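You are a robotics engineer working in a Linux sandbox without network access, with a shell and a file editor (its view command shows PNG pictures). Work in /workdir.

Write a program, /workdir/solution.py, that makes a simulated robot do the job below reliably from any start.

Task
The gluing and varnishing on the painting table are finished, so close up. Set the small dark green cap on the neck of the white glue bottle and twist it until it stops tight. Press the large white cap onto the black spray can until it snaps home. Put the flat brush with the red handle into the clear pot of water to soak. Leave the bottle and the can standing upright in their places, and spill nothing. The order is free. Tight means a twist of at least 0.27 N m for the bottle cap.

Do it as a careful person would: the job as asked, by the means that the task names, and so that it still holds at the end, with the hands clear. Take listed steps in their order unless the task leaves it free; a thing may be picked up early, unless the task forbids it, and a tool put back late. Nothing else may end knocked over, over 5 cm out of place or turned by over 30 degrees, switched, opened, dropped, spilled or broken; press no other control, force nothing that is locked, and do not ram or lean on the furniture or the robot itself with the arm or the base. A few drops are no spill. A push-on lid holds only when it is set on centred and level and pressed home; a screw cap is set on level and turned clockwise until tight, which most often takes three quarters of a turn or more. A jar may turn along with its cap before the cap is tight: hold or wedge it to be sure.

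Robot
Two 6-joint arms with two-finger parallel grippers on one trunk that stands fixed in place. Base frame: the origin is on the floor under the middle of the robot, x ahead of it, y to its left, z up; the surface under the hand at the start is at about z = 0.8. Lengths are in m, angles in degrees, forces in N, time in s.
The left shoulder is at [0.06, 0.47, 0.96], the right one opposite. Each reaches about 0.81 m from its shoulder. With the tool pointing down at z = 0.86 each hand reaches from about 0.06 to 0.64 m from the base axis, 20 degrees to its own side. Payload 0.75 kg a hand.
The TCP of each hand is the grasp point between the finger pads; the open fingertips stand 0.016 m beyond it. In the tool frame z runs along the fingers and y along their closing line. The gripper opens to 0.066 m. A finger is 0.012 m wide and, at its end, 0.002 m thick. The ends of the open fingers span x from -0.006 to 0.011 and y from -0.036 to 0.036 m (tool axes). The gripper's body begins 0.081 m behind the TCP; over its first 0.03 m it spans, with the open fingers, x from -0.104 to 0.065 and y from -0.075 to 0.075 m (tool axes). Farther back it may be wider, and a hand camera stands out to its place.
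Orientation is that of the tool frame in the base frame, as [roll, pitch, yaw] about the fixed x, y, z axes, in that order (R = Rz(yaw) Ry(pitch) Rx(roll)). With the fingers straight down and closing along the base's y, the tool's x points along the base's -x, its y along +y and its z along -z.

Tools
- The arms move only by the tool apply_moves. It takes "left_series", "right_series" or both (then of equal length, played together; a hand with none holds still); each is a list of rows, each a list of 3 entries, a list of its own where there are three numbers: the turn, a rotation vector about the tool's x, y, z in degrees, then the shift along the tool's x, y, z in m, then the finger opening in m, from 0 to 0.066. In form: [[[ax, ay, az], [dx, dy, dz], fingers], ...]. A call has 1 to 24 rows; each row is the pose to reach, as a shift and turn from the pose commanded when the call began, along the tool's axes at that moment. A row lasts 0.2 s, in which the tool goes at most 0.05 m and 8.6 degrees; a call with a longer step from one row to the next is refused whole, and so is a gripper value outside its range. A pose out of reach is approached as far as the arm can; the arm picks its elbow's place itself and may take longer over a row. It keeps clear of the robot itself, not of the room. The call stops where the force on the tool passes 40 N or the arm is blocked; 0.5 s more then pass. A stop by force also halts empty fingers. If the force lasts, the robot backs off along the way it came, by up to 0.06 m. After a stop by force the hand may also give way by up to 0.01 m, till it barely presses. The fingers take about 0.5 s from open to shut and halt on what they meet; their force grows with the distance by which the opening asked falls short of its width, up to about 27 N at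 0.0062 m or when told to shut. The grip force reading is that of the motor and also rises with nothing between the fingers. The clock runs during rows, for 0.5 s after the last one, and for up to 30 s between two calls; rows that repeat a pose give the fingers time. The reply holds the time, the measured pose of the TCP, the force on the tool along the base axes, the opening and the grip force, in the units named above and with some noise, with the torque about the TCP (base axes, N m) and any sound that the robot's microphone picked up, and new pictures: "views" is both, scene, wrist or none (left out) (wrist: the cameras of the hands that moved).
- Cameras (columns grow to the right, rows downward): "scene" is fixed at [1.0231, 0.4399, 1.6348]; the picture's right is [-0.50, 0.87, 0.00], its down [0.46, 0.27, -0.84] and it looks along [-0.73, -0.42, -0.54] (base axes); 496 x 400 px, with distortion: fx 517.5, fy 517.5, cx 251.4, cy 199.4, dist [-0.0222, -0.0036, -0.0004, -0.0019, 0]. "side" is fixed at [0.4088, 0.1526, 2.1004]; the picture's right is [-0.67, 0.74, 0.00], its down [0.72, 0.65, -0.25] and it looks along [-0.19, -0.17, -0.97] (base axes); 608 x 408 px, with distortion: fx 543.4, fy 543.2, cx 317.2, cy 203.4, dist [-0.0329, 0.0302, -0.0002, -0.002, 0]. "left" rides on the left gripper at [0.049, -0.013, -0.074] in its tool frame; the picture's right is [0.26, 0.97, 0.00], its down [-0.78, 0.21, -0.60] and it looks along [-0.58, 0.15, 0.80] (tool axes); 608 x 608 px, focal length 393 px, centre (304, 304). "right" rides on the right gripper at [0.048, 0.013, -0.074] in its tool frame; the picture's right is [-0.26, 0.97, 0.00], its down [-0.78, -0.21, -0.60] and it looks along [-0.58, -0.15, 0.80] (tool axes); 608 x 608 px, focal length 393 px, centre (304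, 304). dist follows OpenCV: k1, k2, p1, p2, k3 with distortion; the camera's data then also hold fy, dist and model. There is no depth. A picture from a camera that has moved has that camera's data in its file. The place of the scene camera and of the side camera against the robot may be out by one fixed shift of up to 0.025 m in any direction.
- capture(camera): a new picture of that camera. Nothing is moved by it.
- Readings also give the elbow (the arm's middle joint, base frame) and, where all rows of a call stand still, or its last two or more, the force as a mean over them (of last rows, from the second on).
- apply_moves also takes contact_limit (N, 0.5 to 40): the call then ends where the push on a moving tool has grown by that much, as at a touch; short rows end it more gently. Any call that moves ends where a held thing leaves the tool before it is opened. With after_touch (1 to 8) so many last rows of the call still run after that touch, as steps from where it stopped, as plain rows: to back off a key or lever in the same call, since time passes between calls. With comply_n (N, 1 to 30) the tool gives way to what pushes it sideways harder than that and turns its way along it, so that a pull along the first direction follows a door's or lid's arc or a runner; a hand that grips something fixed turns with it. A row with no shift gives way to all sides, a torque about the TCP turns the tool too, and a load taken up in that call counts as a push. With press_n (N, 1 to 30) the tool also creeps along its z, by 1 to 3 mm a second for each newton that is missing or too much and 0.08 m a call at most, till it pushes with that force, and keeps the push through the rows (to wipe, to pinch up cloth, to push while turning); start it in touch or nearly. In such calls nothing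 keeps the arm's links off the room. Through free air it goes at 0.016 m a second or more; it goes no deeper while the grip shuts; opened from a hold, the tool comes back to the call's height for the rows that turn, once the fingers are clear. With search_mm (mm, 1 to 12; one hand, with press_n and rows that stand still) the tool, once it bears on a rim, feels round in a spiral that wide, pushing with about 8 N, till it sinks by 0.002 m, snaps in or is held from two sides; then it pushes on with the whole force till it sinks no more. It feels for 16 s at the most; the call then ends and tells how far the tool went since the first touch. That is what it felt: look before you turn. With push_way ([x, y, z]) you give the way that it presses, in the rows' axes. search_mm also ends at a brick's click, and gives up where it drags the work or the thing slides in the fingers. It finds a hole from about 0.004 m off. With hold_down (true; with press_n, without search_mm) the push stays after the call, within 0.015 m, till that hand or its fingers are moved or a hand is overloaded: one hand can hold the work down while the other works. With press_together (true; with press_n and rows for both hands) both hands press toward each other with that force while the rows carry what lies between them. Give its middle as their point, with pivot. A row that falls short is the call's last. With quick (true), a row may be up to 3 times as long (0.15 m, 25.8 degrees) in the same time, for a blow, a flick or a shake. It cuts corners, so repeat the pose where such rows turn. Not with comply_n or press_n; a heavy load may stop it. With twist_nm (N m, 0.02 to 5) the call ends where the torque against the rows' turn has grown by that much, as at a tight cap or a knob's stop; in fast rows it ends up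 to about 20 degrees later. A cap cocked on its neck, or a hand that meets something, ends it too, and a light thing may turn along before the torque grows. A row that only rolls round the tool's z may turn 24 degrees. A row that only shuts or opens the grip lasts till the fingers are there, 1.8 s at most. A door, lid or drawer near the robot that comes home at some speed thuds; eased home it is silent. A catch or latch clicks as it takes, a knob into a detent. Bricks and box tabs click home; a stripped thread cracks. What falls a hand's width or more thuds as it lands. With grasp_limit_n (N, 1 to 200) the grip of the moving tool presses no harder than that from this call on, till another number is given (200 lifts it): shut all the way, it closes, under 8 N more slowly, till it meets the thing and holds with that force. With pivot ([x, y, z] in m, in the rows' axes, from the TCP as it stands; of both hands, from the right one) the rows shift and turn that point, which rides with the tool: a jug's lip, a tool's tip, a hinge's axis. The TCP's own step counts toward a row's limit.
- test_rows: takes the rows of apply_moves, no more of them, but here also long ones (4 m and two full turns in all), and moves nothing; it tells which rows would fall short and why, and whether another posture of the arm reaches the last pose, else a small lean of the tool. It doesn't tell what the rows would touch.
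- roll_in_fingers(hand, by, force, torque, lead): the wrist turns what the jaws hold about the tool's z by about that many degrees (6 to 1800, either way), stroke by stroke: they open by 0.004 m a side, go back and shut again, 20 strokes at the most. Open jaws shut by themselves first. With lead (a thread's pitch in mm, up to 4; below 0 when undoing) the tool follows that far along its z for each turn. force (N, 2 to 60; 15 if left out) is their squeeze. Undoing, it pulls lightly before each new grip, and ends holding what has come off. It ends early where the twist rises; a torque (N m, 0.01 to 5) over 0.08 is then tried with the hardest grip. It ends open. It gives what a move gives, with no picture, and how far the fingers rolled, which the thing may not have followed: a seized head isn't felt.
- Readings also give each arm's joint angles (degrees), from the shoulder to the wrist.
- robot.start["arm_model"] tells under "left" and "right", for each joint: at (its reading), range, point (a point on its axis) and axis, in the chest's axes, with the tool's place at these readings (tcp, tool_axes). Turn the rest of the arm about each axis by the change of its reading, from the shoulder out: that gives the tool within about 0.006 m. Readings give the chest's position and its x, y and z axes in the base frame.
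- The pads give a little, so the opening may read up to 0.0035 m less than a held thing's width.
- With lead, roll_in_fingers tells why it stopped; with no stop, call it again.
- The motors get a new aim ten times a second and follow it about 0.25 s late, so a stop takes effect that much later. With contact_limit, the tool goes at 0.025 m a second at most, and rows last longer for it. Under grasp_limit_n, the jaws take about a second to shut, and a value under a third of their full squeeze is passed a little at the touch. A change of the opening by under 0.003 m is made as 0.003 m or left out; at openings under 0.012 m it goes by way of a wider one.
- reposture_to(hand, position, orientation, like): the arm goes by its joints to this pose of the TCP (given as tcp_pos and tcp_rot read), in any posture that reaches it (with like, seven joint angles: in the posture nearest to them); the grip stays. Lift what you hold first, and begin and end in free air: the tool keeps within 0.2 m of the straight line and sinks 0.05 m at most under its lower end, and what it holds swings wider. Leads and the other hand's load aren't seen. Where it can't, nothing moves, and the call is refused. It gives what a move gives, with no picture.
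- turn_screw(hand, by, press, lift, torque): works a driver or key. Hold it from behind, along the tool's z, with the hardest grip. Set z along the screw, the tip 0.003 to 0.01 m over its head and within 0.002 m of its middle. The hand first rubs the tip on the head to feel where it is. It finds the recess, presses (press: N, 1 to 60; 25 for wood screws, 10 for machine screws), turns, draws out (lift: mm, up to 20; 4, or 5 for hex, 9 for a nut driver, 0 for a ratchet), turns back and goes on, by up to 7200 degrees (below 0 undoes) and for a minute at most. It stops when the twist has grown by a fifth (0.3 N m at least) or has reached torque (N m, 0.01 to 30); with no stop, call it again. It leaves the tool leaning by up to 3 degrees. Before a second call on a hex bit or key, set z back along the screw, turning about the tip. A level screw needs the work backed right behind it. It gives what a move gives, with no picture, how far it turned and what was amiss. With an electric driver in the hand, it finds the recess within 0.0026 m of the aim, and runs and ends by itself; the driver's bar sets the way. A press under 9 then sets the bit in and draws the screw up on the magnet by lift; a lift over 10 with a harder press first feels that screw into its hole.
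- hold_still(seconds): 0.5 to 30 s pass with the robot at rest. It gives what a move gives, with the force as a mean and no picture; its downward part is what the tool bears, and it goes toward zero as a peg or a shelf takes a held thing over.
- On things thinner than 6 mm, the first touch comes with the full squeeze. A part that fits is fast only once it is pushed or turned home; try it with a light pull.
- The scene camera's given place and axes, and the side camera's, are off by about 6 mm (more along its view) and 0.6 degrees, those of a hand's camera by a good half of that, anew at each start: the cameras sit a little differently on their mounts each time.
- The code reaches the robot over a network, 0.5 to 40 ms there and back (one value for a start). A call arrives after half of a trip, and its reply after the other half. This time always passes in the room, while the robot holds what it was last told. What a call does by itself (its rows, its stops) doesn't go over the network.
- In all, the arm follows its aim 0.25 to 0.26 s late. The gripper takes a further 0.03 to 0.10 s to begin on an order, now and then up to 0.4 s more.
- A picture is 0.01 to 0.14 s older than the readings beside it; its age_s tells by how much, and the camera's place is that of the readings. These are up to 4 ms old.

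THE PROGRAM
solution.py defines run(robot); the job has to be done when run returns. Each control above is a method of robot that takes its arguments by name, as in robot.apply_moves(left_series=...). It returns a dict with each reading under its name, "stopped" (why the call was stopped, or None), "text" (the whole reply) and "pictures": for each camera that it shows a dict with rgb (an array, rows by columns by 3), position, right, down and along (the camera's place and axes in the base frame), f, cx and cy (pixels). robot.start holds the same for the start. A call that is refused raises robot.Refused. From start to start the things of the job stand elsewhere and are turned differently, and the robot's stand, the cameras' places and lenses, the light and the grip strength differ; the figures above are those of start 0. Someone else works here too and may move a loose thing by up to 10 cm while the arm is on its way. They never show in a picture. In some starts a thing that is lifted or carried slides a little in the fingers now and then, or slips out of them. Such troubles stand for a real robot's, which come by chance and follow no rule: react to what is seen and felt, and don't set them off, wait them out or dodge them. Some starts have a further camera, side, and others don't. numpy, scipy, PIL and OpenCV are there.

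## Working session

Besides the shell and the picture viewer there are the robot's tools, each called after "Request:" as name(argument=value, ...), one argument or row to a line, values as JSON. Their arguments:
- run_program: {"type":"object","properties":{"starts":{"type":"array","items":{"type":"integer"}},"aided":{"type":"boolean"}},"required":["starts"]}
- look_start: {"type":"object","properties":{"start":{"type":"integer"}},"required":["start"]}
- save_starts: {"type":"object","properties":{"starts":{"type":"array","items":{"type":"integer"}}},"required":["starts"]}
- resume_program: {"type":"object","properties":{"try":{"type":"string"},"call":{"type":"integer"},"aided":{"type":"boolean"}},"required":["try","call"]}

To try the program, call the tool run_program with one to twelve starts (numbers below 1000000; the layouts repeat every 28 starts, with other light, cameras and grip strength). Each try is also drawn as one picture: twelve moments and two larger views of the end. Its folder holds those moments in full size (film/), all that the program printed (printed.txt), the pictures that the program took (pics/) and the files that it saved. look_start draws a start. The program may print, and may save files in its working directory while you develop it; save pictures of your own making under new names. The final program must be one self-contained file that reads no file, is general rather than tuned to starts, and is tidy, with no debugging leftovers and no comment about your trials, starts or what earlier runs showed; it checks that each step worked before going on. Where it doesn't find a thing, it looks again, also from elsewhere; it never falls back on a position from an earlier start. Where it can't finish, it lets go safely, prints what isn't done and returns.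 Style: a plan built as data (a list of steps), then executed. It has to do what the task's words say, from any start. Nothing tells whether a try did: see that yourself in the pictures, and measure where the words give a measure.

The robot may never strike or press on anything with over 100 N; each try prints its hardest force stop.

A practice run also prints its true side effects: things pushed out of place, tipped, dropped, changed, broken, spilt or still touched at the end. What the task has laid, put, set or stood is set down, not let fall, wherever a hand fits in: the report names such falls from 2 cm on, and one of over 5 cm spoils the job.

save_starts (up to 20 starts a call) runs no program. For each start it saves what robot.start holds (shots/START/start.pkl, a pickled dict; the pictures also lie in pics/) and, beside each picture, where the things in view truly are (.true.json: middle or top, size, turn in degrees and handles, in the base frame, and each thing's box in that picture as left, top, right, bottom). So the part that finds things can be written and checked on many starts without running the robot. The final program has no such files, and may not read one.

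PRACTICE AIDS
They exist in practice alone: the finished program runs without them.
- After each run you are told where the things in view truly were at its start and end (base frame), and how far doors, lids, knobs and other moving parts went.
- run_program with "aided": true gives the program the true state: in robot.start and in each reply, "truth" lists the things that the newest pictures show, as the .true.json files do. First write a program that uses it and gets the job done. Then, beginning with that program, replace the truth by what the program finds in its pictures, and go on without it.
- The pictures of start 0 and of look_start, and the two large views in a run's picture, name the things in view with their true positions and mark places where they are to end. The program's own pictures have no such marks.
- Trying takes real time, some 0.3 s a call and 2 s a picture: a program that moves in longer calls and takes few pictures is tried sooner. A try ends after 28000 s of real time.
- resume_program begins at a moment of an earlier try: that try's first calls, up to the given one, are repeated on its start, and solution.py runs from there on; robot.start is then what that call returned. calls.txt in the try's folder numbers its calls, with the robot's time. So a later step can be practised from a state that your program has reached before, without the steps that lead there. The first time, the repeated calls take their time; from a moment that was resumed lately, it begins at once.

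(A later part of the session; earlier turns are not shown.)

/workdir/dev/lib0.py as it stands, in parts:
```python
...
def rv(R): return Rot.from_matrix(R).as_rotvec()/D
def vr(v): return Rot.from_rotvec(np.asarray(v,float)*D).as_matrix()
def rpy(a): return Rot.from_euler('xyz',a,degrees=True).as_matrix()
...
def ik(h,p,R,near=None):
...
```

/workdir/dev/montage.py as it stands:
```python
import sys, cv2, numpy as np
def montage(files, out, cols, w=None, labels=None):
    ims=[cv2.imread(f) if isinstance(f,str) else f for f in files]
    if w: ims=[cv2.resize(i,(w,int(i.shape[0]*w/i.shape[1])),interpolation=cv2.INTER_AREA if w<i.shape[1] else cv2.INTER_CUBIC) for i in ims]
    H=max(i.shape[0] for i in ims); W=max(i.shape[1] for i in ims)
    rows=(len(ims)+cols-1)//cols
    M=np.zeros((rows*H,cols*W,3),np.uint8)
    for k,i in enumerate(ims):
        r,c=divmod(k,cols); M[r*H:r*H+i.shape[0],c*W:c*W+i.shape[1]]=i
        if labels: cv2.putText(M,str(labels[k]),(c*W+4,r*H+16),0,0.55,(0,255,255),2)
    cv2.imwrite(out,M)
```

Request:
run_program(
  starts=[1,30],
  aided=true,
)

```text
start 1: the program ran to its end; ended at 175 s after 159 calls; force stops 0; side effects: none; picture: runs/004_start1/film.png
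truly, at the start (base frame, m): glue bottle middle [0.396, 0.223, 0.878], turned 85.0 degrees; spray can middle [0.415, -0.164, 0.905], turned -87.0 degrees; small brush middle [0.321, -0.005, 0.805], turned 90.0 degrees; brush pot middle [0.404, 0.009, 0.86], turned -3.0 degrees; spray nozzle middle [0.415, -0.164, 1.022], slid to -0.0 (shut 0.0, open 0.003); bottle cap middle [0.29, 0.18, 0.809], turned -90.0 degrees; spray can cap middle [0.31, -0.26, 0.827], turned -90.0 degrees
truly, at the end (base frame, m): glue bottle middle [0.396, 0.223, 0.878], turned 85.0 degrees; spray can middle [0.415, -0.164, 0.905], turned -87.0 degrees; small brush middle [0.321, -0.005, 0.805], turned 90.0 degrees; brush pot middle [0.404, 0.009, 0.86], turned -3.0 degrees; spray nozzle middle [0.415, -0.164, 1.022], slid to -0.0 (shut 0.0, open 0.003); spray can cap middle [0.31, -0.26, 0.827], turned -90.0 degrees; bottle cap middle [0.29, 0.18, 0.809], turned -90.0 degrees
truly, parts that move: spray nozzle slides from 0 (shut) to 3 (open) mm: -0 at the start, -0 to -0 on the way, -0 at the end
 0.0, -143.8] F [-10.3, -10.2, -10.3] M [-0.32, 0.27, -0.03] w 0.066 g 0.1
104  right t 113.3 p [0.226, -0.0969, 1.1377] r [-175.5, -5.7, -142.4] F [-8.8, -20.9, -16.8] M [0.38, -0.26, 0.01] w 0.066 g 0.0
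107  right t 115.9 p [0.2682, -0.1701, 1.1243] r [178.9, 2.9, -169.7] F [9.7, 14.2, 10.7] M [-0.39, 0.17, 0.03] w 0.066 g 0.1
110  right t 118.6 p [0.2798, -0.3313, 1.1329] r [176.5, -11.1, -147.1] F [11.0, 7.3, 6.1] M [0.26, -0.35, -0.08] w 0.066 g 0.1
113  right t 121.6 p [0.3669, -0.1854, 1.0876] r [-179.9, -0.2, -137.9] F [-12.7, -12.5, -8.4] M [-0.18, 0.38, -0.03] w 0.066 g 0.0
116  right t 124.0 p [0.4604, -0.2343, 1.0957] r [179.9, 0.5, -134.3] F [-20.6, -11.6, -14.2] M [0.11, -0.41, -0.06] w 0.066 g 0.1
119  right t 127.6 p [0.399, -0.3003, 1.1083] r [178.8, -0.2, -65.0] F [17.4, 8.4, 9.9] M [-0.14, 0.45, 0.01] w 0.066 g 0.1
122  right t 131.4 p [0.3051, -0.3573, 1.1242] r [-173.3, 15.9, -136.1] F [9.9, 4.0, 9.1] M [-0.12, 0.42, 0.01] w 0.066 g 0.0
125  right t 134.3 p [0.2762, -0.3422, 1.1775] r [-179.4, 0.7, -97.6] F [-8.2, -6.1, -11.9] M [0.25, -0.29, 0.02] w 0.066 g 0.2
128  right t 138.1 p [0.2904, -0.1949, 1.1245] r [175.0, 23.5, -166.7] F [1.9, 0.6, 7.9] M [-0.3, 0.32, -0.04] w 0.066 g 0.0
131  right t 143.3 p [0.2118, -0.0337, 1.0941] r [179.7, -0.6, -46.3] F [-6.2, -20.6, -12.2] M [0.33, 0.0, -0.02] w 0.066 g 0.1
134  right t 149.1 p [0.3124, -0.1873, 1.0867] r [-178.2, -2.0, 168.4] F [10.3, 11.3, 4.7] M [-0.24, 0.1, 0.07] w 0.066 g 0.0
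137  right t 151.6 p [0.355, -0.2073, 1.0945] r [176.4, 3.6, -160.9] F [6.7, 6.8, 2.1] M [-0.2, 0.09, -0.03] w 0.066 g 0.0
140  right t 154.0 p [0.2994, -0.2038, 1.1762] r [179.4, 0.7, -179.1] F [-6.2, -8.4, -13.3] M [0.33, -0.29, 0.03] w 0.066 g 0.0
143  right t 156.8 p [0.2817, -0.3432, 1.1073] r [179.8, -0.1, -139.7] F [10.9, 5.8, 8.9] M [-0.24, 0.4, -0.06] w 0.066 g 0.1
146  right t 159.4 p [0.399, -0.2939, 1.1108] r [179.5, 0.6, -167.6] F [-14.8, -6.7, -12.2] M [0.11, -0.45, 0.02] w 0.066 g 0.0
149  right t 163.0 p [0.2092, -0.1014, 1.1569] r [-178.7, -12.0, 168.5] F [-9.4, -19.2, -16.7] M [0.35, -0.27, -0.13] w 0.066 g 0.0
152  right t 166.4 p [0.3005, -0.3164, 1.0947] r [179.9, -1.1, -171.1] F [11.0, 7.7, 8.1] M [-0.16, 0.38, -0.03] w 0.066 g 0.1
155  right t 169.9 p [0.2229, -0.116, 1.1085] r [-179.9, -3.2, -103.0] F [-4.4, -11.2, -6.7] M [0.18, -0.01, -0.03] w 0.066 g 0.1
158  right t 172.7 p [0.2948, -0.2519, 1.1071] r [-180.0, -1.2, -143.2] F [10.5, 10.5, 8.6] M [-0.24, 0.25, 0.0] w 0.066 g 0.1

start 30: the program ran to its end; ended at 178 s after 159 calls; force stops 0; side effects: none; picture: runs/004_start30/film.png
truly, at the start (base frame, m): glue bottle middle [0.427, 0.229, 0.878], turned 172.0 degrees; spray can middle [0.464, -0.196, 0.905], turned 35.0 degrees; small brush middle [0.31, 0.044, 0.805], turned 71.0 degrees; brush pot middle [0.435, 0.003, 0.86], turned -16.0 degrees; spray nozzle middle [0.464, -0.196, 1.022], slid to -0.0 (shut 0.0, open 0.003); bottle cap middle [0.34, 0.18, 0.809], turned -90.0 degrees; spray can cap middle [0.36, -0.26, 0.827], turned -90.0 degrees
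truly, at the end (base frame, m): glue bottle middle [0.427, 0.229, 0.878], turned 172.0 degrees; spray can middle [0.464, -0.196, 0.905], turned 35.0 degrees; small brush middle [0.31, 0.044, 0.805], turned 71.0 degrees; brush pot middle [0.435, 0.003, 0.86], turned -16.0 degrees; spray nozzle middle [0.464, -0.196, 1.022], slid to -0.0 (shut 0.0, open 0.003); spray can cap middle [0.36, -0.26, 0.827], turned -90.0 degrees; bottle cap middle [0.34, 0.18, 0.809], turned -90.0 degrees
truly, parts that move: spray nozzle slides from 0 (shut) to 3 (open) mm: -0 at the start, -0 to -0 on the way, -0 at the end
1, 0.3, -143.5] F [-7.0, -8.3, -9.8] M [-0.25, 0.13, 0.01] w 0.066 g 0.1
104  right t 115.7 p [0.2235, -0.0994, 1.1424] r [-175.6, -5.8, -142.2] F [-7.5, -19.3, -14.6] M [0.28, -0.24, 0.0] w 0.066 g 0.1
107  right t 118.3 p [0.2695, -0.1719, 1.125] r [178.8, 2.9, -169.7] F [8.2, 13.8, 9.4] M [-0.26, 0.22, 0.04] w 0.066 g 0.0
110  right t 121.1 p [0.2763, -0.329, 1.1307] r [176.4, -11.3, -147.2] F [7.9, 4.6, 3.9] M [0.17, -0.26, 0.05] w 0.066 g 0.1
113  right t 124.2 p [0.3703, -0.1871, 1.0896] r [-179.7, 0.3, -138.2] F [-12.1, -11.8, -7.8] M [-0.09, 0.25, 0.0] w 0.066 g 0.0
116  right t 126.6 p [0.4598, -0.2338, 1.0953] r [-179.9, 0.1, -134.0] F [-19.4, -10.7, -12.7] M [0.08, -0.3, -0.06] w 0.066 g 0.2
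119  right t 130.2 p [0.3983, -0.2989, 1.1073] r [178.7, 0.2, -65.0] F [16.7, 9.5, 8.4] M [-0.22, 0.24, -0.04] w 0.066 g 0.1
122  right t 134.0 p [0.3063, -0.3576, 1.1232] r [-173.4, 15.8, -136.1] F [9.9, 2.5, 8.4] M [-0.07, 0.35, 0.03] w 0.066 g 0.0
125  right t 137.1 p [0.2747, -0.3435, 1.1793] r [-179.0, 0.6, -97.9] F [-6.8, -5.3, -11.9] M [0.21, -0.22, -0.02] w 0.066 g 0.1
128  right t 140.9 p [0.2903, -0.1951, 1.1225] r [175.0, 23.2, -166.7] F [-0.4, -2.2, 4.2] M [-0.21, 0.26, -0.06] w 0.066 g 0.0
131  right t 146.1 p [0.2115, -0.0317, 1.0964] r [179.8, -0.5, -46.1] F [-7.0, -20.5, -13.0] M [0.33, -0.07, -0.01] w 0.066 g 0.1
134  right t 152.0 p [0.3119, -0.1879, 1.0853] r [-178.1, -1.9, 168.1] F [12.1, 12.4, 7.5] M [-0.11, 0.2, 0.05] w 0.066 g 0.0
137  right t 154.6 p [0.3554, -0.2067, 1.0935] r [176.4, 3.8, -160.6] F [12.8, 12.6, 6.8] M [-0.29, 0.2, -0.07] w 0.066 g 0.0
140  right t 157.0 p [0.2986, -0.2044, 1.1796] r [179.4, 1.0, -179.0] F [-8.8, -9.4, -12.6] M [0.2, -0.29, -0.06] w 0.066 g 0.1
143  right t 159.9 p [0.2816, -0.3455, 1.1054] r [179.4, -0.5, -139.9] F [9.8, 6.4, 8.3] M [-0.25, 0.25, -0.05] w 0.066 g 0.0
146  right t 162.5 p [0.3993, -0.2895, 1.1116] r [179.9, 0.8, -167.2] F [-13.7, -6.8, -10.5] M [0.22, -0.21, 0.03] w 0.066 g 0.0
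149  right t 166.1 p [0.2084, -0.1046, 1.1587] r [-179.3, -12.1, 168.1] F [-8.4, -17.3, -14.3] M [0.27, -0.2, -0.06] w 0.066 g 0.0
152  right t 169.4 p [0.3044, -0.3139, 1.0947] r [-179.9, -1.3, -171.0] F [9.9, 8.3, 6.7] M [-0.12, 0.31, -0.04] w 0.066 g 0.0
155  right t 173.0 p [0.2201, -0.116, 1.1089] r [-180.0, -3.1, -102.8] F [-6.3, -15.1, -10.5] M [0.37, -0.05, -0.01] w 0.066 g 0.0
158  right t 175.9 p [0.2958, -0.2522, 1.1081] r [-179.9, -1.3, -143.5] F [11.0, 9.1, 8.2] M [-0.2, 0.31, 0.07] w 0.066 g 0.0
```

```bash
cd /workdir; head -2 runs/004_start1/printed.txt; python3 - <<'E'
import sys,glob; sys.path.insert(0,'dev')
from montage import montage
f=sorted(glob.glob('runs/004_start1/pics/*.png'))[4:]
f=f[0:26:4][:6]+f[26::4][:6]
montage(f,'view/a.png',4,w=400,labels=[x[-14:-4] for x in f])
E
```

```text
[-1.04376936e-04 -1.75369123e-04  3.63764736e-05] [ 0.01697631 -0.10452696  0.00044621] [ 0.01532276 -0.07391058  0.10616747 -0.0836502  -0.09992818 -0.004842  ]
[3.62540135e-04 3.75668738e-04 7.10044184e-05] [-0.01697512 -0.0045309  -0.00133368] [ 0.01537358 -0.12676947  0.18565385  0.00501129 -0.07581152  0.01522872]
```

View /workdir/view/a.png

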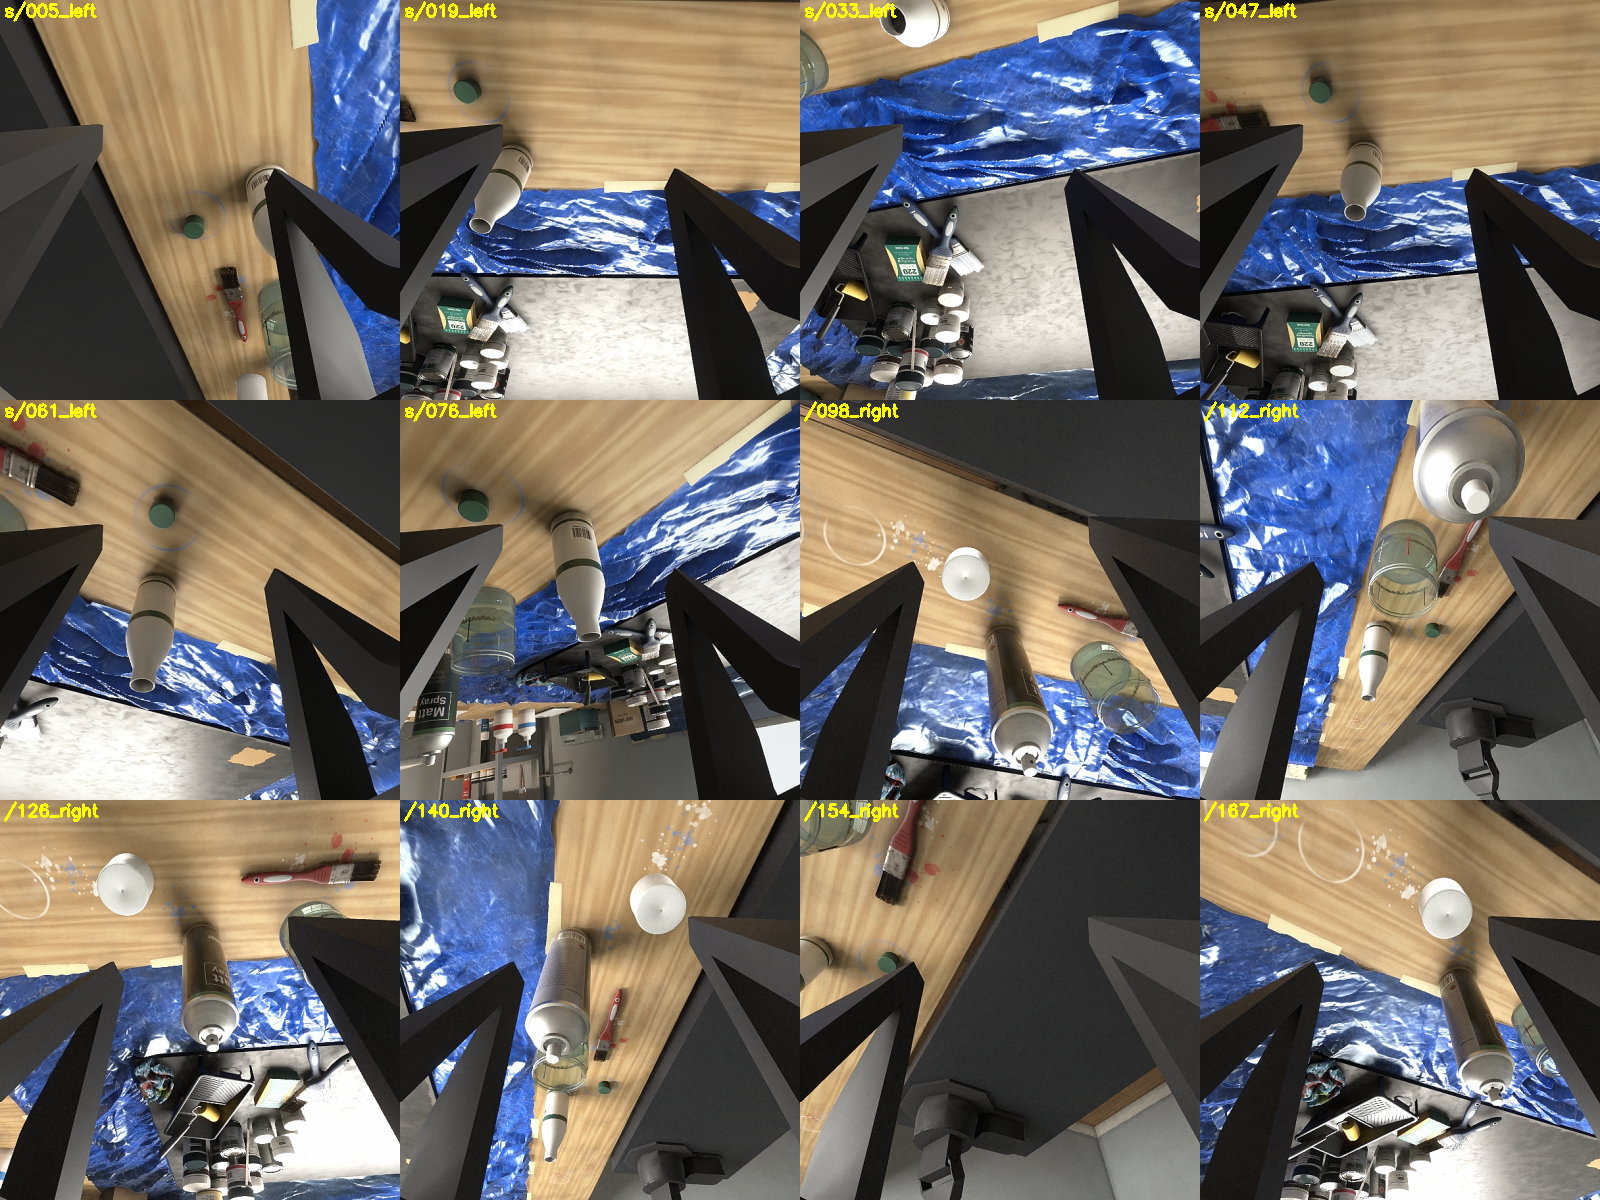

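```bash
cd /workdir; cat > dev/sfm.py <<'E'
import sys,glob,json,pickle,time
import numpy as np, cv2
sys.path.insert(0,'/workdir/dev')
from lib0 import *
from scipy.optimize import least_squares
import scipy.sparse as sp, scipy.sparse.linalg as spl
def load(run):
    log=pickle.load(open(run+'/log.pkl','rb'))
    files={c:sorted(glob.glob(f'{run}/pics/*_{c}.png')) for c in ('left','right','scene','side')}
    idx={c:0 for c in files}; out=[]; last=None
    for e in log:
        if 'left_tcp_pos' in e: last=e
        for c,p in e['pictures'].items():
            f=files[c][idx[c]]; idx[c]+=1
            v=dict(p); v.update(cam=c,file=f,n=e['n'],read=last,truth=e.get('truth'))
            R=np.array([p['right'],p['down'],p['along']]).T; u,_,vt=np.linalg.svd(R); v['R']=u@vt; v['p']=np.array(p['position'])
            out.append(v)
    return out,log
def proj(R,p,X,f=392.6):
    c=(X-p)@R
    return c[...,:2]/c[...,2:]*f+303.5
def finger_mask(views,c):
    ims=np.array([cv2.imread(v['file']).astype(np.float32).max(2) for v in views if v['cam']==c])
    m=(np.median(ims,0)<75).astype(np.uint8)
    return 255-255*cv2.dilate(cv2.morphologyEx(m,cv2.MORPH_OPEN,np.ones((9,9))),np.ones((17,17)))
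def skew(v):
    z=np.zeros(len(v)); return np.stack([np.stack([z,-v[:,2],v[:,1]],1),np.stack([v[:,2],z,-v[:,0]],1),np.stack([-v[:,1],v[:,0],z],1)],1)
def ba(Rs,ps,X,ci,pi,uv,R0,p0,its=15,sp_=0.01,sr=5*D,scale=1.):
    n=len(Rs); m=len(X); f=392.6
    for it in range(its):
        d=X[pi]-ps[ci]; c=np.einsum('nij,ni->nj',Rs[ci],d)
        r=c[:,:2]/c[:,2:]*f+303.5-uv
        e=np.linalg.norm(r,axis=1); w=1/np.sqrt(1+(e/scale)**2)/0.5*(c[:,2]>0.03)
        Jc=np.zeros((len(r),2,3)); Jc[:,0,0]=Jc[:,1,1]=f/c[:,2]; Jc[:,:,2]=-f*c[:,:2]/c[:,2:]**2
        JX=np.einsum('nij,nkj->nik',Jc,Rs[ci])*w[:,None,None]
        Jp=np.concatenate([JX@skew(d),-JX],2)
        rows=np.arange(2*len(r)).reshape(-1,2,1)
        A=sp.coo_matrix((Jp.ravel(),(np.broadcast_to(rows,Jp.shape).ravel(),np.broadcast_to(ci[:,None,None]*6+np.arange(6),Jp.shape).ravel())),(2*len(r),6*n+3*m))
        B=sp.coo_matrix((JX.ravel(),(np.broadcast_to(rows,JX.shape).ravel(),np.broadcast_to(6*n+pi[:,None,None]*3+np.arange(3),JX.shape).ravel())),(2*len(r),6*n+3*m))
        J=(A+B).tocsr(); rr=(r*w[:,None]).ravel()
        pw=np.r_[np.tile([1/sr]*3+[1/sp_]*3,n),np.full(3*m,1.)]**2
        pr=np.r_[np.c_[rv(Rs@R0.transpose(0,2,1))*D,ps-p0].ravel(),np.zeros(3*m)]
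        H=(J.T@J+sp.diags(pw)).tocsr(); g=J.T@rr+pw*pr
        V=np.zeros((m,3,3)); np.add.at(V,pi,JX.transpose(0,2,1)@JX); V+=np.eye(3)*30
        Vi=sp.bsr_matrix((np.linalg.inv(V),np.arange(m),np.arange(m+1))).tocsr()
        W=H[:6*n,6*n:]; S=(H[:6*n,:6*n]-W@Vi@W.T).toarray()
        a=-np.linalg.solve(S,g[:6*n]-W@(Vi@g[6*n:])); b=-Vi@(g[6*n:]+W.T@a)
        a=a.reshape(n,6); Rs=Rot.from_rotvec(a[:,:3]).as_matrix()@Rs; ps=ps+a[:,3:]; X=X+b.reshape(m,3)
    return Rs,ps,X,e
def sfm(run):
    views,log=load(run); views=[v for v in views if v['cam'] in('left','right')]
    masks={c:finger_mask(views,c) for c in('left','right')}
    sift=cv2.SIFT_create(1500,contrastThreshold=0.015,enable_precise_upscale=True)
    for v in views:
        k,d=sift.detectAndCompute(cv2.imread(v['file'],0),masks[v['cam']])
        v['uv']=np.array([x.pt for x in k]); v['d']=np.sqrt(d/d.sum(1,keepdims=True))
    K=np.array([[392.6,0,303.5],[0,392.6,303.5],[0,0,1]]); par={}
    def find(a):
        while par.setdefault(a,a)!=a: a=par[a]
        return a
    for i,a in enumerate(views):
        for j,b in enumerate(views[:i]):
            S=a['d']@b['d'].T; k=S.argmax(1); s=np.partition(S,-2,axis=1)[:,-2:]
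            ok=(np.sqrt(np.maximum(2-2*s[:,1],0))<.75*np.sqrt(2-2*s[:,0]))&(S.argmax(0)[k]==np.arange(len(k)))
            ia=np.nonzero(ok)[0]; ib=k[ia]
            if len(ia)<20: continue
            E,m=cv2.findEssentialMat(a['uv'][ia],b['uv'][ib],K,cv2.RANSAC,.999,1.)
            if m is None or m.sum()<20 or m.mean()<.5: continue
            for x,y in zip(ia[m[:,0]>0],ib[m[:,0]>0]): par[find((i,x))]=find((j,y))
    tr={}
    for a in list(par): tr.setdefault(find(a),[]).append(a)
    tr=[t for t in tr.values() if len({a[0] for a in t})==len(t)>=2]
    ci=np.array([a[0] for t in tr for a in t]); pi=np.array([k for k,t in enumerate(tr) for a in t]); uv=np.array([views[a[0]]['uv'][a[1]] for t in tr for a in t])
    R0=np.array([v['R'] for v in views]); p0=np.array([v['p'] for v in views])
    ray=np.einsum('nij,nj->ni',R0[ci],np.c_[(uv-303.5)/392.6,np.ones(len(uv))])
    t=np.clip((.82-p0[ci,2])/np.minimum(ray[:,2],-.01),0,1.2); X=np.zeros((len(tr),3)); np.add.at(X,pi,p0[ci]+ray*t[:,None]); X/=np.bincount(pi)[:,None]
    Rs,ps=R0,p0
    for sc in (20,5,1): Rs,ps,X,e=ba(Rs,ps,X,ci,pi,uv,R0,p0,8,scale=sc)
    for i,v in enumerate(views): v['Rt']=Rs[i]; v['pt']=ps[i]; v['inl']=int(((ci==i)&(e<1.5)).sum()); del v['d']
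    print(len(tr),'tracks median err',np.median(e),(e<1.5).mean())
    return views,X,ci,pi,e
if __name__=='__main__':
    for run in sys.argv[1:]: pickle.dump(sfm(run),open(run+'/sfm.pkl','wb'))
E
time python3 dev/sfm.py runs/004_start1 runs/004_start30
cat > dev/an1.py <<'E'
from sfm import *
np.set_printoptions(precision=1,suppress=True,linewidth=200)
for run in sys.argv[1:]:
    views,X,ci,pi,e=pickle.load(open(run+'/sfm.pkl','rb'))
    # align by boxes of the two caps
    th=np.linspace(0,2*np.pi,90)
    def cyl(t):
        r=t['size'][0]/2; z0,z1=t['foot_top_z']
        return np.concatenate([np.c_[t['centre'][0]+r*np.cos(th),t['centre'][1]+r*np.sin(th),np.full(90,z)] for z in (z0,z1)])
    obs=[(v,t) for v in views for t in v['truth'] if 'box' in t and t['name'] in('bottle cap','spray can cap','brush pot') and min(t['box'])>1 and max(t['box'])<606 and v['inl']>30]
    def tf(x,v): return vr(x[:3])@v['Rt'], (1+x[6])*vr(x[:3])@(v['pt']-[.35,0,.9])+[.35,0,.9]+x[3:6]
    def res(x):
        o=[]
        for v,t in obs:
            u=proj(*tf(x,v),cyl(t))+.5; o+=list(np.r_[u.min(0),u.max(0)]-t['box'])
        return np.array(o)
    s=least_squares(res,np.zeros(7),loss='cauchy'); print(run,len(obs),s.x*[1,1,1,1e3,1e3,1e3,1e2],np.median(abs(s.fun)))
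    for v in views:
        v['Rt'],v['pt']=tf(s.x,v)
    pickle.dump(views,open(run+'/truecam.pkl','wb'))
    for v in views[::2]:
        h=v['cam']; p=np.array(v['read'][h+'_tcp_pos']); R=rpy(v['read'][h+'_tcp_rot'])
        Rt=v['Rt']@v['R'].T@R; pt=v['pt']+v['Rt']@v['R'].T@(p-v['p'])
        q=ik(h,p,R); qt=ik(h,pt,Rt)
        print(h[0],v['inl'],'q',q,'dR',rv(Rt@R.T),'dp',(pt-p)*1e3,'dq',qt-q)
E
cd dev; python3 an1.py ../runs/004_start1 ../runs/004_start30
```

```text
9743 tracks median err 0.2276273891633953 0.9570443349753694
8674 tracks median err 0.24656830257209014 0.950580076479357
../runs/004_start1 0 [0. 0. 0. 0. 0. 0. 0.] nan
r 760 q [ 59.6   8.5  68.4   0.  103.7  59.5] dR [0.2 0.5 0.8] dp [ 0.7 -3.4  0.4] dq [-0.6 -0.5  0.6  0.5  0.  -1.3]
l 272 q [ 27.3  -5.9 104.6  -4.4  85.3 -89.7] dR [ 0.9  0.4 -1. ] dp [ 0.8 -4.4 -0.2] dq [ 1.   1.  -1.  -0.6  0.8  0. ]
l 503 q [51.6 11.  83.   4.  95.7 -3.7] dR [ 0.8 -0.4 -1. ] dp [1.4 1.9 0.4] dq [ 0.2  0.2 -0.3 -0.9  0.6 -0.8]
l 904 q [ 32.4 -26.3 108.3   1.   96.9  19. ] dR [ 1.  -0.1 -0.8] dp [-1.3  1.9 -1.4] dq [ 0.6 -0.1  0.3 -0.9  0.2 -0.3]
l 718 q [ 26.5   4.9  86.    0.   89.5 -30.8] dR [ 0.9  0.2 -0.9] dp [-0.9 -0.4 -0.4] dq [ 0.5  0.3 -0.3 -0.7  0.6 -0.5]
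l 696 q [ 22.9  21.4  39.6   0.8 118.5  -3.6] dR [ 0.8  0.2 -0.4] dp [-3.4  0.7 -1.5] dq [ 0.4 -0.8  1.6 -0.7 -0.3 -0.4]
l 806 q [ 40.6  -4.9  86.4   0.1 100.1 -23.3] dR [ 0.9 -0.1 -0.7] dp [ 1.4  0.9 -0.8] dq [ 0.2  0.4 -0.3 -0.7  0.4 -0.7]
l 928 q [ 41.4  -9.6  89.7   1.8 103.5  22. ] dR [ 1.  -0.3 -0.7] dp [-0.9  2.6 -0.8] dq [ 0.4 -0.2  0.4 -1.   0.3 -0.5]
l 521 q [65.  17.4 68.4  3.3 98.9 -3.2] dR [ 0.7 -0.6 -0.9] dp [3.4 1.8 0.3] dq [-0.1  0.3 -0.5 -0.9  0.6 -1. ]
l 444 q [60.9 -3.  99.1 -0.3 85.2 78. ] dR [ 1.1 -0.8 -1. ] dp [-2.2  2.9  0. ] dq [ 0.8 -0.3  0.4 -1.3  0.5 -0.1]
l 643 q [ 49.7 -15.  112.2  -0.4  83.6  31.1] dR [ 1.  -0.5 -1.1] dp [ 0.2  2.7 -0.2] dq [ 0.4 -0.1  0.1 -1.1  0.4 -0.6]
l 262 q [ 43.6 -36.2 135.5 -11.7  57.8  -7.4] dR [ 1.1 -0.3 -1. ] dp [ 2.8 -0.2  0.3] dq [-0.   0.7 -0.5 -0.6  0.1 -1.1]
l 697 q [52.1  2.8 93.7 -3.2 79.9 11.7] dR [ 0.9 -0.5 -1. ] dp [0.9 2.1 0.7] dq [ 0.2  0.  -0.1 -0.9  0.5 -0.8]
l 788 q [ 37.9 -29.  109.8  -0.2  99.1  16.5] dR [ 1.  -0.2 -0.7] dp [ 0.3  2.3 -1.4] dq [ 0.4  0.   0.2 -0.9  0.2 -0.5]
r 627 q [ 41.7  -6.8  90.9  11.2 109.6  10.1] dR [0.5 0.3 0.6] dp [-0.   0.4 -0.2] dq [-0.2  0.1  0.   0.4 -0.  -0.8]
r 625 q [ 38.8  11.5  72.3   4.  115.3 -17.6] dR [0.5 0.3 0.7] dp [-1.6  1.3 -0.2] dq [ 0.1 -0.1  0.2  0.4 -0.1 -0.6]
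r 300 q [ 37.5  28.4  44.2   5.5 102.  -82.5] dR [ 0.2 -0.1  0.8] dp [-4.5  2.5  2. ] dq [ 0.5 -0.6  0.7  0.2 -0.2 -0.3]
r 823 q [ 42.3   8.5  64.5  -0.5 107.    5.9] dR [0.2 0.3 0.8] dp [0.2 0.2 0.5] dq [-0.1  0.2 -0.3  0.3  0.2 -0.9]
r 761 q [55.9  0.4 77.2 -1.3 99.5 45.4] dR [0.1 0.4 0.8] dp [ 0.9 -2.2  0.3] dq [-0.6 -0.2  0.1  0.5  0.1 -1.3]
r 819 q [42.9 12.4 68.6 -0.1 99.2  0.8] dR [0.2 0.3 0.8] dp [-0.4 -0.1  0.9] dq [-0.1  0.  -0.2  0.3  0.2 -0.9]
r 419 q [ 26.7   5.5  73.9  -0.2 101.8 -88.4] dR [ 0.2 -0.   0.8] dp [-4.4  3.7  0.5] dq [ 0.7 -0.5  0.6  0.2 -0.2 -0.1]
r 656 q [ 30.4 -16.9  84.9   0.2 111.2 -51.9] dR [0.1 0.1 0.9] dp [-0.7  4.4 -0.2] dq [ 0.8  0.3 -0.2  0.2 -0.1 -0. ]
r 139 q [ 71.   23.7  50.2  -0.4 106.7 -62.8] dR [0.2 0.1 0.9] dp [-4.4  0.5  0.5] dq [ 0.5 -0.4  0.6  0.2 -0.3 -0.4]
r 694 q [40.7  4.1 78.6  2.  92.7 21.6] dR [0.2 0.2 0.8] dp [ 0.1 -1.1  0.9] dq [-0.3 -0.  -0.1  0.4  0.3 -1. ]
r 711 q [ 29.6 -19.  100.6   0.2  98.5 -10.6] dR [0.2 0.2 0.8] dp [0.3 2.  0.3] dq [ 0.2  0.3 -0.3  0.3  0.1 -0.6]
r 543 q [ 62.4  15.1  51.8  12.6 117.3  79.1] dR [0.4 0.6 0.8] dp [ 0.7 -3.8  0.2] dq [-0.6 -0.8  1.2  0.6 -0.3 -1.3]
r 517 q [ 65.7   9.1  69.1  -0.8 104.9 -11.5] dR [0.2 0.6 0.8] dp [0.5 0.8 0.5] dq [-0.3  0.3 -0.5  0.5  0.3 -1. ]
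../runs/004_start30 0 [0. 0. 0. 0. 0. 0. 0.] nan
r 599 q [ 60.1  15.3  58.8  -0.  106.6  60.1] dR [2.6 1.3 2.5] dp [-3.7  7.3  2.7] dq [-0.2 -0.1 -0.4  2.6 -1.1 -2.1]
l 151 q [ 27.3  -5.8 104.1  -4.3  85.8 -89.9] dR [-1.4 -0.7  1.5] dp [ 0.5  3.2 -1.2] dq [-1.2 -0.9  1.2  1.  -1.5  0.2]
l 452 q [51.6 11.1 83.1  4.  95.5 -4. ] dR [-0.9 -0.1  1.4] dp [ 0.6 -0.6 -1.7] dq [-0.3 -0.4  0.8  0.6 -1.2  0.9]
l 722 q [ 32.6 -26.8 108.6   0.9  97.1  19.4] dR [-0.9 -0.4  1.1] dp [ 3.7 -2.3 -0.1] dq [-0.5  0.2 -0.1  0.5 -1.   0.7]
l 553 q [ 26.8   5.   85.9  -0.1  88.7 -30.9] dR [-1.2 -0.6  1.3] dp [ 2.7 -0.7 -0. ] dq [-0.5 -0.2  0.3  0.8 -1.2  0.8]
l 535 q [ 23.3  22.6  38.2   0.7 118.9  -3.3] dR [-0.8 -0.7  0.7] dp [ 3.8 -1.5  0.3] dq [-0.2  0.3 -0.6  0.5 -0.7  0.7]
l 638 q [ 40.5  -5.   87.    0.2  99.7 -23.2] dR [-1.1 -0.3  1.1] dp [ 0.7 -0.8 -0.6] dq [-0.4 -0.4  0.6  0.7 -1.1  0.8]
l 754 q [ 41.   -9.3  89.5   2.1 103.6  21.9] dR [-0.8 -0.3  1.1] dp [ 2.7 -2.2 -0.8] dq [-0.4  0.1  0.   0.5 -0.9  0.8]
l 331 q [65.1 17.6 68.   3.7 99.3 -3.4] dR [-0.8  0.3  1.3] dp [-1.3 -0.2 -2.1] dq [-0.2 -0.6  1.3  0.7 -1.4  1.1]
l 301 q [61.4 -3.3 99.5 -0.5 84.8 78.2] dR [-0.5  0.3  1.5] dp [ 3.5 -1.3 -2.4] dq [-0.7  0.4  0.   0.6 -0.7  0.7]
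l 613 q [ 49.2 -15.4 111.8  -0.1  84.2  30.8] dR [-0.8 -0.1  1.4] dp [ 2.6 -1.7 -1.5] dq [-0.5  0.1  0.2  0.5 -1.   0.9]
l 170 q [ 44.2 -36.5 136.  -12.   57.5  -6.6] dR [-1.5 -0.1  1.3] dp [ 2.4 -0.8 -0.2] dq [-0.8 -0.   0.2  0.7 -1.2  0.7]
l 596 q [52.4  2.7 93.8 -3.6 79.8 11.9] dR [-1.  -0.   1.5] dp [ 1.7 -1.2 -1.7] dq [-0.4 -0.1  0.4  0.6 -1.1  1.1]
l 732 q [ 37.  -28.6 109.7  -0.   98.8  15.8] dR [-0.9 -0.3  1.1] dp [ 2.7 -2.3 -0.2] dq [-0.5  0.1 -0.   0.5 -0.9  0.7]
r 617 q [ 41.4  -7.2  90.7  11.1 110.3  10.2] dR [4.1 0.7 1.8] dp [-2.8  8.4  2.8] dq [-0.4 -0.4  0.1  3.  -1.4 -2.2]
r 568 q [ 39.2  11.9  71.7   3.9 116.  -17.3] dR [4.1 1.  1.8] dp [-1.8  6.5  2.4] dq [-0.6 -0.5  0.1  3.1 -1.2 -2.3]
r 359 q [ 37.4  28.2  43.6   5.9 102.3 -82.2] dR [3.1 0.1 2.5] dp [-0.2  0.3  4.1] dq [-1.1 -1.4  1.9  3.  -1.9 -3. ]
r 761 q [ 43.2   8.6  64.7  -1.  106.5   6.4] dR [3.  0.7 2.6] dp [-4.4  6.1  2.4] dq [-0.3 -0.8  0.7  2.8 -1.4 -2. ]
r 751 q [55.6  0.2 77.3 -1.2 99.6 45. ] dR [2.6 1.1 2.3] dp [-5.1  7.7  2.2] dq [-0.  -0.3  0.   2.6 -1.3 -1.8]
r 804 q [42.5 12.4 68.2 -0.3 99.1  0.7] dR [3.2 0.7 2.2] dp [-3.7  6.   2.9] dq [-0.4 -0.8  0.7  2.9 -1.4 -2.1]
r 411 q [ 26.7   5.5  74.1   0.2 101.7 -88.3] dR [3.5 0.  2.3] dp [-1.1  2.9  2. ] dq [-1.2 -0.9  0.9  3.2 -1.4 -2.9]
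r 626 q [ 30.6 -17.3  84.8  -0.2 111.3 -51.5] dR [ 3.2 -0.   2.8] dp [-4.6  4.9  0.4] dq [-0.8 -1.2  1.1  3.  -1.4 -2.5]
r 100 q [ 71.1  24.3  48.8  -0.4 107.3 -62.9] dR [2.  1.7 2.5] dp [-2.1  3.   3.7] dq [-0.6 -0.4 -0.   2.4 -0.9 -2.4]
r 757 q [40.7  4.1 78.8  2.  92.3 21.4] dR [3.1 0.4 2. ] dp [-3.7  6.8  3.3] dq [-0.3 -0.7  0.5  2.8 -1.4 -2.1]
r 653 q [ 28.9 -19.  100.9   0.5  98.6 -11.1] dR [3.4 0.1 2.1] dp [-4.   8.3  1.2] dq [-0.3 -0.9  0.6  3.1 -1.2 -2.1]
r 514 q [ 62.1  13.8  53.2  12.8 116.4  79.3] dR [3.1 1.2 2.6] dp [-2.5  6.9  4. ] dq [-0.4  0.2 -0.7  2.5 -1.1 -2.3]
r 533 q [ 66.    8.8  69.4  -0.6 104.8 -11.4] dR [2.5 1.8 2.3] dp [-5.   4.6  2.5] dq [-0.3 -0.6  0.2  2.6 -1.2 -2.2]
real	1m10.344s
user	1m57.688s
sys	0m1.947s
numpy/_core/fromnumeric.py:3860: RuntimeWarning: Mean of empty slice.
  return _methods._mean(a, axis=axis, dtype=dtype,
numpy/_core/_methods.py:144: RuntimeWarning: invalid value encountered in scalar divide
  ret = ret.dtype.type(ret / rcount)
```

```bash
cd /workdir/dev; cat > an2.py <<'E'
from sfm import *
np.set_printoptions(precision=2,suppress=True,linewidth=200)
def axes(h,q):
    s=SG[h]; p,R,e,w=fk(h,q,True); Ra=Rz(s*q[0]); Rf=Ra@Ry(q[1]+q[2]-90)
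    return [s*Ra[:,2],Ra[:,1],Ra[:,1],s*Rf[:,0],(Rf@Rx(s*q[3]))[:,1],s*R[:,2]],[SH[h],SH[h],e,w,w,w]
def grav(h,q):
    p,R,e,w=fk(h,q,True); ax,pt=axes(h,q)
    ms=[(0.8,SH[h]*.35+e*.65,1),(0.75,e*.4+w*.6,2),(0.9,w+R[:,2]*.085-R[:,0]*.012,5)]
    return np.array([sum(np.cross(c-pt[j],[0,0,-9.81*m])@ax[j] for m,c,k in ms if k>=j) for j in range(6)])
for run in sys.argv[1:]:
    views,X,ci,pi,e=pickle.load(open(run+'/sfm.pkl','rb'))
    cam={}
    for h in SH:
        A=[];B=[]
        for v in views:
            if v['cam']==h:
                p=np.array(v['read'][h+'_tcp_pos']); R=rpy(v['read'][h+'_tcp_rot']); A.append(R.T@v['R']); B.append(R.T@(v['p']-p))
        cam[h]=(Rot.from_matrix(A).mean().as_matrix(),np.mean(B,0)); print(h,cam[h][1]*1e3,np.std(B,0)*1e3,rv(cam[h][0]))
    prev={}
    for v in views:
        h=v['cam']; R=v['R']@cam[h][0].T; p=v['p']-R@cam[h][1]; v['q']=ik(h,p,R); v['g']=grav(h,v['q'])
        v['s']=np.sign(v['q']-prev.get(h,v['q'])); prev[h]=v['q']
    vs=[v for v in views if v['inl']>100]
    for use in ([0,0],[1,0],[1,1]):
        def res(x):
            o=[]
            for v in vs:
                h=v['cam']; y=x[7:].reshape(2,-1)[int(h=='right')]
                p,R=fk(h,v['q']+y[:6]+use[0]*y[6:12]*v['g']+use[1]*y[12:18]*v['s'])
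                pc=p+R@(cam[h][1]+y[18:21]*1e-3); Rc=R@vr(y[21:24])@cam[h][0]
                Rt=vr(x[:3])@v['Rt']; pt=(1+x[6]*.01)*vr(x[:3])@(v['pt']-[.35,0,.9])+[.35,0,.9]+x[3:6]*1e-3
                o+=list((pc-pt)*1e3)+list(rv(Rc@Rt.T)*5)
            return np.r_[o,x*.02]
        s=least_squares(res,np.zeros(7+48)); r=s.fun[:-55].reshape(-1,6)
        print(use,'rms mm',r[:,:3].std(0),'deg',r[:,3:].std(0)/5,'sim',s.x[:7])
        for y in s.x[7:].reshape(2,-1): print('   off',y[:6],'g',y[6:12],'hy',y[12:18],'cam',y[18:])
E
python3 an2.py ../runs/004_start1 ../runs/004_start30
```

```text
left [ 47.95 -12.71 -74.15] [0.23 0.33 0.15] [-31.23 -23.92  72.35]
right [ 48.07  12.73 -74.92] [0.32 0.45 0.2 ] [-25.75 -33.39 100.68]
[0, 0] rms mm [0.29 0.16 0.19] deg [0.04 0.05 0.02] sim [ 0.2  -0.09  0.1   2.28  4.28 -4.06  0.96]
   off [ 0.29 -0.11  0.16 -1.13  0.76 -1.82] g [ 0. -0.  0.  0. -0.  0.] hy [-0.  0.  0.  0. -0.  0.] cam [ 1.41  3.33  1.57  0.07 -0.29 -1.28]
   off [-0.05 -0.36  0.57  0.49 -0.48 -0.7 ] g [ 0.  0.  0.  0. -0.  0.] hy [ 0.  0.  0.  0.  0. -0.] cam [-3.2  -1.46  0.89  0.07  0.14 -0.18]
[1, 0] rms mm [0.28 0.16 0.19] deg [0.03 0.05 0.02] sim [ 0.21 -0.08  0.11  2.3   4.38 -4.04  0.95]
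   off [ 0.28 -0.1   0.48 -1.14  0.76 -1.81] g [-0.   -0.   -0.08  0.1   0.11  0.17] hy [ 0. -0. -0. -0. -0.  0.] cam [ 1.39  3.33  1.55  0.07 -0.31 -1.28]
   off [-0.05 -0.28  0.49  0.49 -0.48 -0.7 ] g [ 0.   -0.01  0.01 -0.15  0.    0.96] hy [ 0.  0. -0.  0. -0.  0.] cam [-3.19 -1.47  0.85  0.06  0.15 -0.19]
[1, 1] rms mm [0.28 0.16 0.18] deg [0.03 0.04 0.02] sim [ 0.2  -0.08  0.11  2.27  4.43 -4.04  0.95]
   off [ 0.27 -0.12  0.52 -1.13  0.76 -1.82] g [-0.   -0.   -0.09  0.16  0.15  0.06] hy [ 0.   -0.    0.01  0.01  0.01  0.01] cam [ 1.37  3.34  1.57  0.07 -0.31 -1.28]
   off [-0.04 -0.27  0.68  0.49 -0.48 -0.7 ] g [-0.   -0.01 -0.04 -0.27 -0.    1.21] hy [-0.01  0.    0.01 -0.02 -0.01  0.  ] cam [-3.16 -1.45  0.87  0.06  0.16 -0.18]
left [ 48.77 -13.5  -74.17] [0.37 0.24 0.16] [-31.14 -23.97  72.46]
right [ 49.04  12.48 -75.07] [0.36 0.42 0.17] [-25.71 -33.35 100.83]
[0, 0] rms mm [0.34 0.33 0.32] deg [0.04 0.05 0.02] sim [-0.53  0.27  0.35 -1.8  -4.17  3.52 -0.35]
   off [-0.62 -0.11 -0.19  1.38 -0.51  1.79] g [ 0. -0. -0.  0. -0. -0.] hy [ 0.  0.  0.  0. -0. -0.] cam [-0.61 -2.81  2.33 -0.22 -0.21  0.75]
   off [-0.77 -0.06 -0.3   2.68 -0.54 -1.4 ] g [-0.  0.  0.  0. -0. -0.] hy [-0. -0. -0. -0.  0.  0.] cam [ 2.18  0.65 -4.57  0.01 -0.09 -1.48]
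[1, 0] rms mm [0.3  0.31 0.27] deg [0.04 0.05 0.02] sim [-0.52  0.29  0.35 -1.94 -4.1   3.52 -0.37]
   off [-0.62 -0.09  1.07  1.39 -0.58  1.8 ] g [-0.   -0.01 -0.3  -0.12  0.09  1.15] hy [-0. -0.  0. -0.  0. -0.] cam [-0.56 -2.82  2.08 -0.22 -0.2   0.75]
   off [-0.76  0.01  0.57  2.69 -0.57 -1.38] g [-0.   -0.01 -0.22  0.13  0.31 -0.26] hy [-0.  0.  0.  0.  0.  0.] cam [ 2.17  0.67 -4.57  0.   -0.11 -1.49]
[1, 1] rms mm [0.27 0.29 0.28] deg [0.04 0.05 0.02] sim [-0.53  0.29  0.36 -1.97 -4.07  3.39 -0.36]
   off [-0.62 -0.14  1.    1.4  -0.57  1.8 ] g [ 0.   -0.   -0.28 -0.15  0.09  0.58] hy [ 0.02 -0.   -0.02  0.   -0.01  0.02] cam [-0.61 -2.83  2.3  -0.22 -0.19  0.75]
   off [-0.75  0.03  0.14  2.69 -0.58 -1.4 ] g [-0.   -0.01 -0.1   0.22  0.11 -0.27] hy [ 0.01 -0.02 -0.04  0.01 -0.02 -0.  ] cam [ 2.14  0.64 -4.64  0.01 -0.11 -1.48]
```

```bash
cd /workdir/dev; cat > an3.py <<'E'
from an2 import *
E
sed -i 's/^for run in sys.argv\[1:\]:/for run in (sys.argv[1:] if __name__=="__main__" else []):/' an2.py
cat >> an3.py <<'E'
for run in sys.argv[1:]:
    log=pickle.load(open(run+'/log.pkl','rb'))
    for h in SH:
        p=np.array(log[0][h+'_tcp_pos']); R=rpy(log[0][h+'_tcp_rot']); rec=[]; qprev=ik(h,p,R); qc=qprev
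        for e in log[1:]:
            if e['call']=='apply_moves' and h+'_series' in e['kw']:
                rows=e['kw'][h+'_series']; r=rows[-1]; r2=rows[-2] if len(rows)>1 else [[0,0,0],[0,0,0]]
                qprev=ik(h,p+R@r2[1],R@vr(r2[0])); p=p+R@r[1]; R=R@vr(r[0]); qc=ik(h,p,R); mv=True
                qa=ik(h,np.array(e[h+'_tcp_pos']),rpy(e[h+'_tcp_rot']))
                ax,pt=axes(h,qa); tau=np.array([a@(np.cross(e[h+'_tcp_pos']-o,e[h+'_wrist_force'])+e[h+'_moment']) for a,o in zip(ax,pt)])
                rec.append((qc-qa,qc-qprev,grav(h,qa),tau,(p-e[h+'_tcp_pos'])*1e3))
        d,v,g,tau,dp=map(np.array,zip(*rec))
        print(run,h)
        for j in range(6):
            k=abs(v[:,j])>.15
            A=np.c_[np.ones(len(d)),np.sign(v[:,j]),v[:,j],g[:,j]][k]; c=np.linalg.lstsq(A,d[k,j],rcond=1e-6)[0]
            A2=np.c_[np.ones(len(d)),tau[:,j],g[:,j]]; c2=np.linalg.lstsq(A2,d[:,j],rcond=1e-6)[0]
            print(j,'const,sign,vel,grav',c,'res %.2f'%(A@c-d[k,j]).std(),'| const,tau,grav',c2,'res %.2f'%(A2@c2-d[:,j]).std(),'|tau| %.2f'%np.median(abs(tau[:,j])))
        print(dp[:8].round(1).tolist())
E
python3 an3.py ../runs/004_start1 ../runs/004_start30
```

```text
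../runs/004_start1 left
0 const,sign,vel,grav [ 0.25  0.27 -0.07  0.  ] res 0.18 | const,tau,grav [ 0.29 -0.26  0.  ] res 0.21 |tau| 0.21
1 const,sign,vel,grav [ 0.33  0.57  0.11 -0.08] res 0.32 | const,tau,grav [-0.76  0.09  0.17] res 0.72 |tau| 1.26
2 const,sign,vel,grav [-0.13  0.29  0.1  -0.03] res 0.24 | const,tau,grav [-2.82 -0.13  0.61] res 0.33 |tau| 4.40
3 const,sign,vel,grav [-0.43  0.25 -0.15 -2.23] res 0.27 | const,tau,grav [-0.37 -0.45 -0.54] res 0.30 |tau| 0.15
4 const,sign,vel,grav [0.06 0.06 0.09 0.82] res 0.20 | const,tau,grav [0.14 0.02 0.56] res 0.35 |tau| 2.40
5 const,sign,vel,grav [ 0.31  0.37 -0.03 -5.25] res 0.23 | const,tau,grav [ 0.28 -2.21 -5.62] res 0.33 |tau| 0.04
[[-0.5, 2.1, 5.0], [2.3, -3.7, -0.5], [0.2, -2.9, -2.2], [-1.6, 1.9, 10.8], [-0.7, 2.1, 0.4], [1.6, -2.6, 1.9], [-1.4, 1.4, 2.3], [-1.2, 0.3, 2.5]]
../runs/004_start1 right
0 const,sign,vel,grav [ 0.19  0.24 -0.05  0.  ] res 0.26 | const,tau,grav [ 0.22 -0.23  0.  ] res 0.28 |tau| 0.28
1 const,sign,vel,grav [ 0.72  0.68  0.13 -0.16] res 0.23 | const,tau,grav [ 0.31  0.53 -0.14] res 0.67 |tau| 0.74
2 const,sign,vel,grav [ 3.63  0.38  0.09 -0.96] res 0.32 | const,tau,grav [ 1.61 -0.13 -0.45] res 0.36 |tau| 4.99
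3 const,sign,vel,grav [-0.15  0.03  0.2   0.35] res 0.22 | const,tau,grav [-0.32 -0.37 -1.05] res 0.31 |tau| 0.13
4 const,sign,vel,grav [ 0.05  0.18  0.07 -0.54] res 0.23 | const,tau,grav [ 0.18  0.02 -1.85] res 0.36 |tau| 3.00
5 const,sign,vel,grav [ 0.13  0.09  0.04 -0.53] res 0.25 | const,tau,grav [ 0.1  -2.91  0.23] res 0.37 |tau| 0.03
[[-2.0, -1.2, 0.0], [0.7, 3.9, 0.7], [1.2, 4.7, -1.3], [-3.6, -3.5, 8.2], [3.1, 3.2, -2.4], [2.4, 2.2, -2.3], [-3.7, -5.4, 5.5], [1.7, 4.3, -0.8]]
../runs/004_start30 left
0 const,sign,vel,grav [ 0.28  0.11 -0.02  0.  ] res 0.26 | const,tau,grav [ 0.27 -0.29  0.  ] res 0.25 |tau| 0.19
1 const,sign,vel,grav [ 0.51  0.54  0.13 -0.13] res 0.27 | const,tau,grav [-0.67  0.03  0.16] res 0.72 |tau| 1.60
2 const,sign,vel,grav [ 3.39  0.33  0.09 -0.88] res 0.27 | const,tau,grav [ 1.1  -0.12 -0.32] res 0.36 |tau| 4.65
3 const,sign,vel,grav [-0.35  0.16 -0.06 -1.57] res 0.20 | const,tau,grav [-0.36 -0.38 -0.45] res 0.25 |tau| 0.13
4 const,sign,vel,grav [-0.07  0.09  0.08  1.25] res 0.22 | const,tau,grav [ 0.03 -0.    1.09] res 0.35 |tau| 2.50
5 const,sign,vel,grav [ 0.27  0.41 -0.01  8.45] res 0.29 | const,tau,grav [ 0.27 -5.45  7.03] res 0.39 |tau| 0.04
[[-0.8, 2.2, 3.3], [2.9, -5.3, -3.0], [0.6, -2.7, -3.0], [-3.9, 0.4, 10.4], [-0.6, 0.7, 0.0], [3.2, -5.2, -2.9], [-1.6, 1.9, -1.7], [0.6, -2.8, 0.8]]
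../runs/004_start30 right
0 const,sign,vel,grav [ 0.34  0.22 -0.03  0.  ] res 0.27 | const,tau,grav [ 0.35 -0.14  0.  ] res 0.31 |tau| 0.24
1 const,sign,vel,grav [ 0.91  0.76  0.14 -0.2 ] res 0.29 | const,tau,grav [ 0.21  0.62 -0.12] res 0.79 |tau| 0.73
2 const,sign,vel,grav [ 3.33  0.36  0.07 -0.88] res 0.31 | const,tau,grav [ 2.15 -0.12 -0.59] res 0.35 |tau| 4.62
3 const,sign,vel,grav [-0.34 -0.14  0.36  1.35] res 0.29 | const,tau,grav [-0.45 -0.02 -0.74] res 0.34 |tau| 0.12
4 const,sign,vel,grav [-0.    0.28  0.03  0.85] res 0.17 | const,tau,grav [ 0.14  0.01 -0.73] res 0.32 |tau| 2.84
5 const,sign,vel,grav [ 0.32  0.22  0.02 -1.26] res 0.29 | const,tau,grav [ 0.29 -4.17 -3.67] res 0.39 |tau| 0.03
[[-3.2, -2.5, 1.5], [-0.3, 5.5, -1.7], [0.7, 5.5, -3.1], [-4.0, -4.4, 6.1], [0.0, 1.6, 1.7], [1.2, 0.9, -3.0], [-6.2, -3.4, 8.1], [-0.3, 2.1, 2.7]]
```

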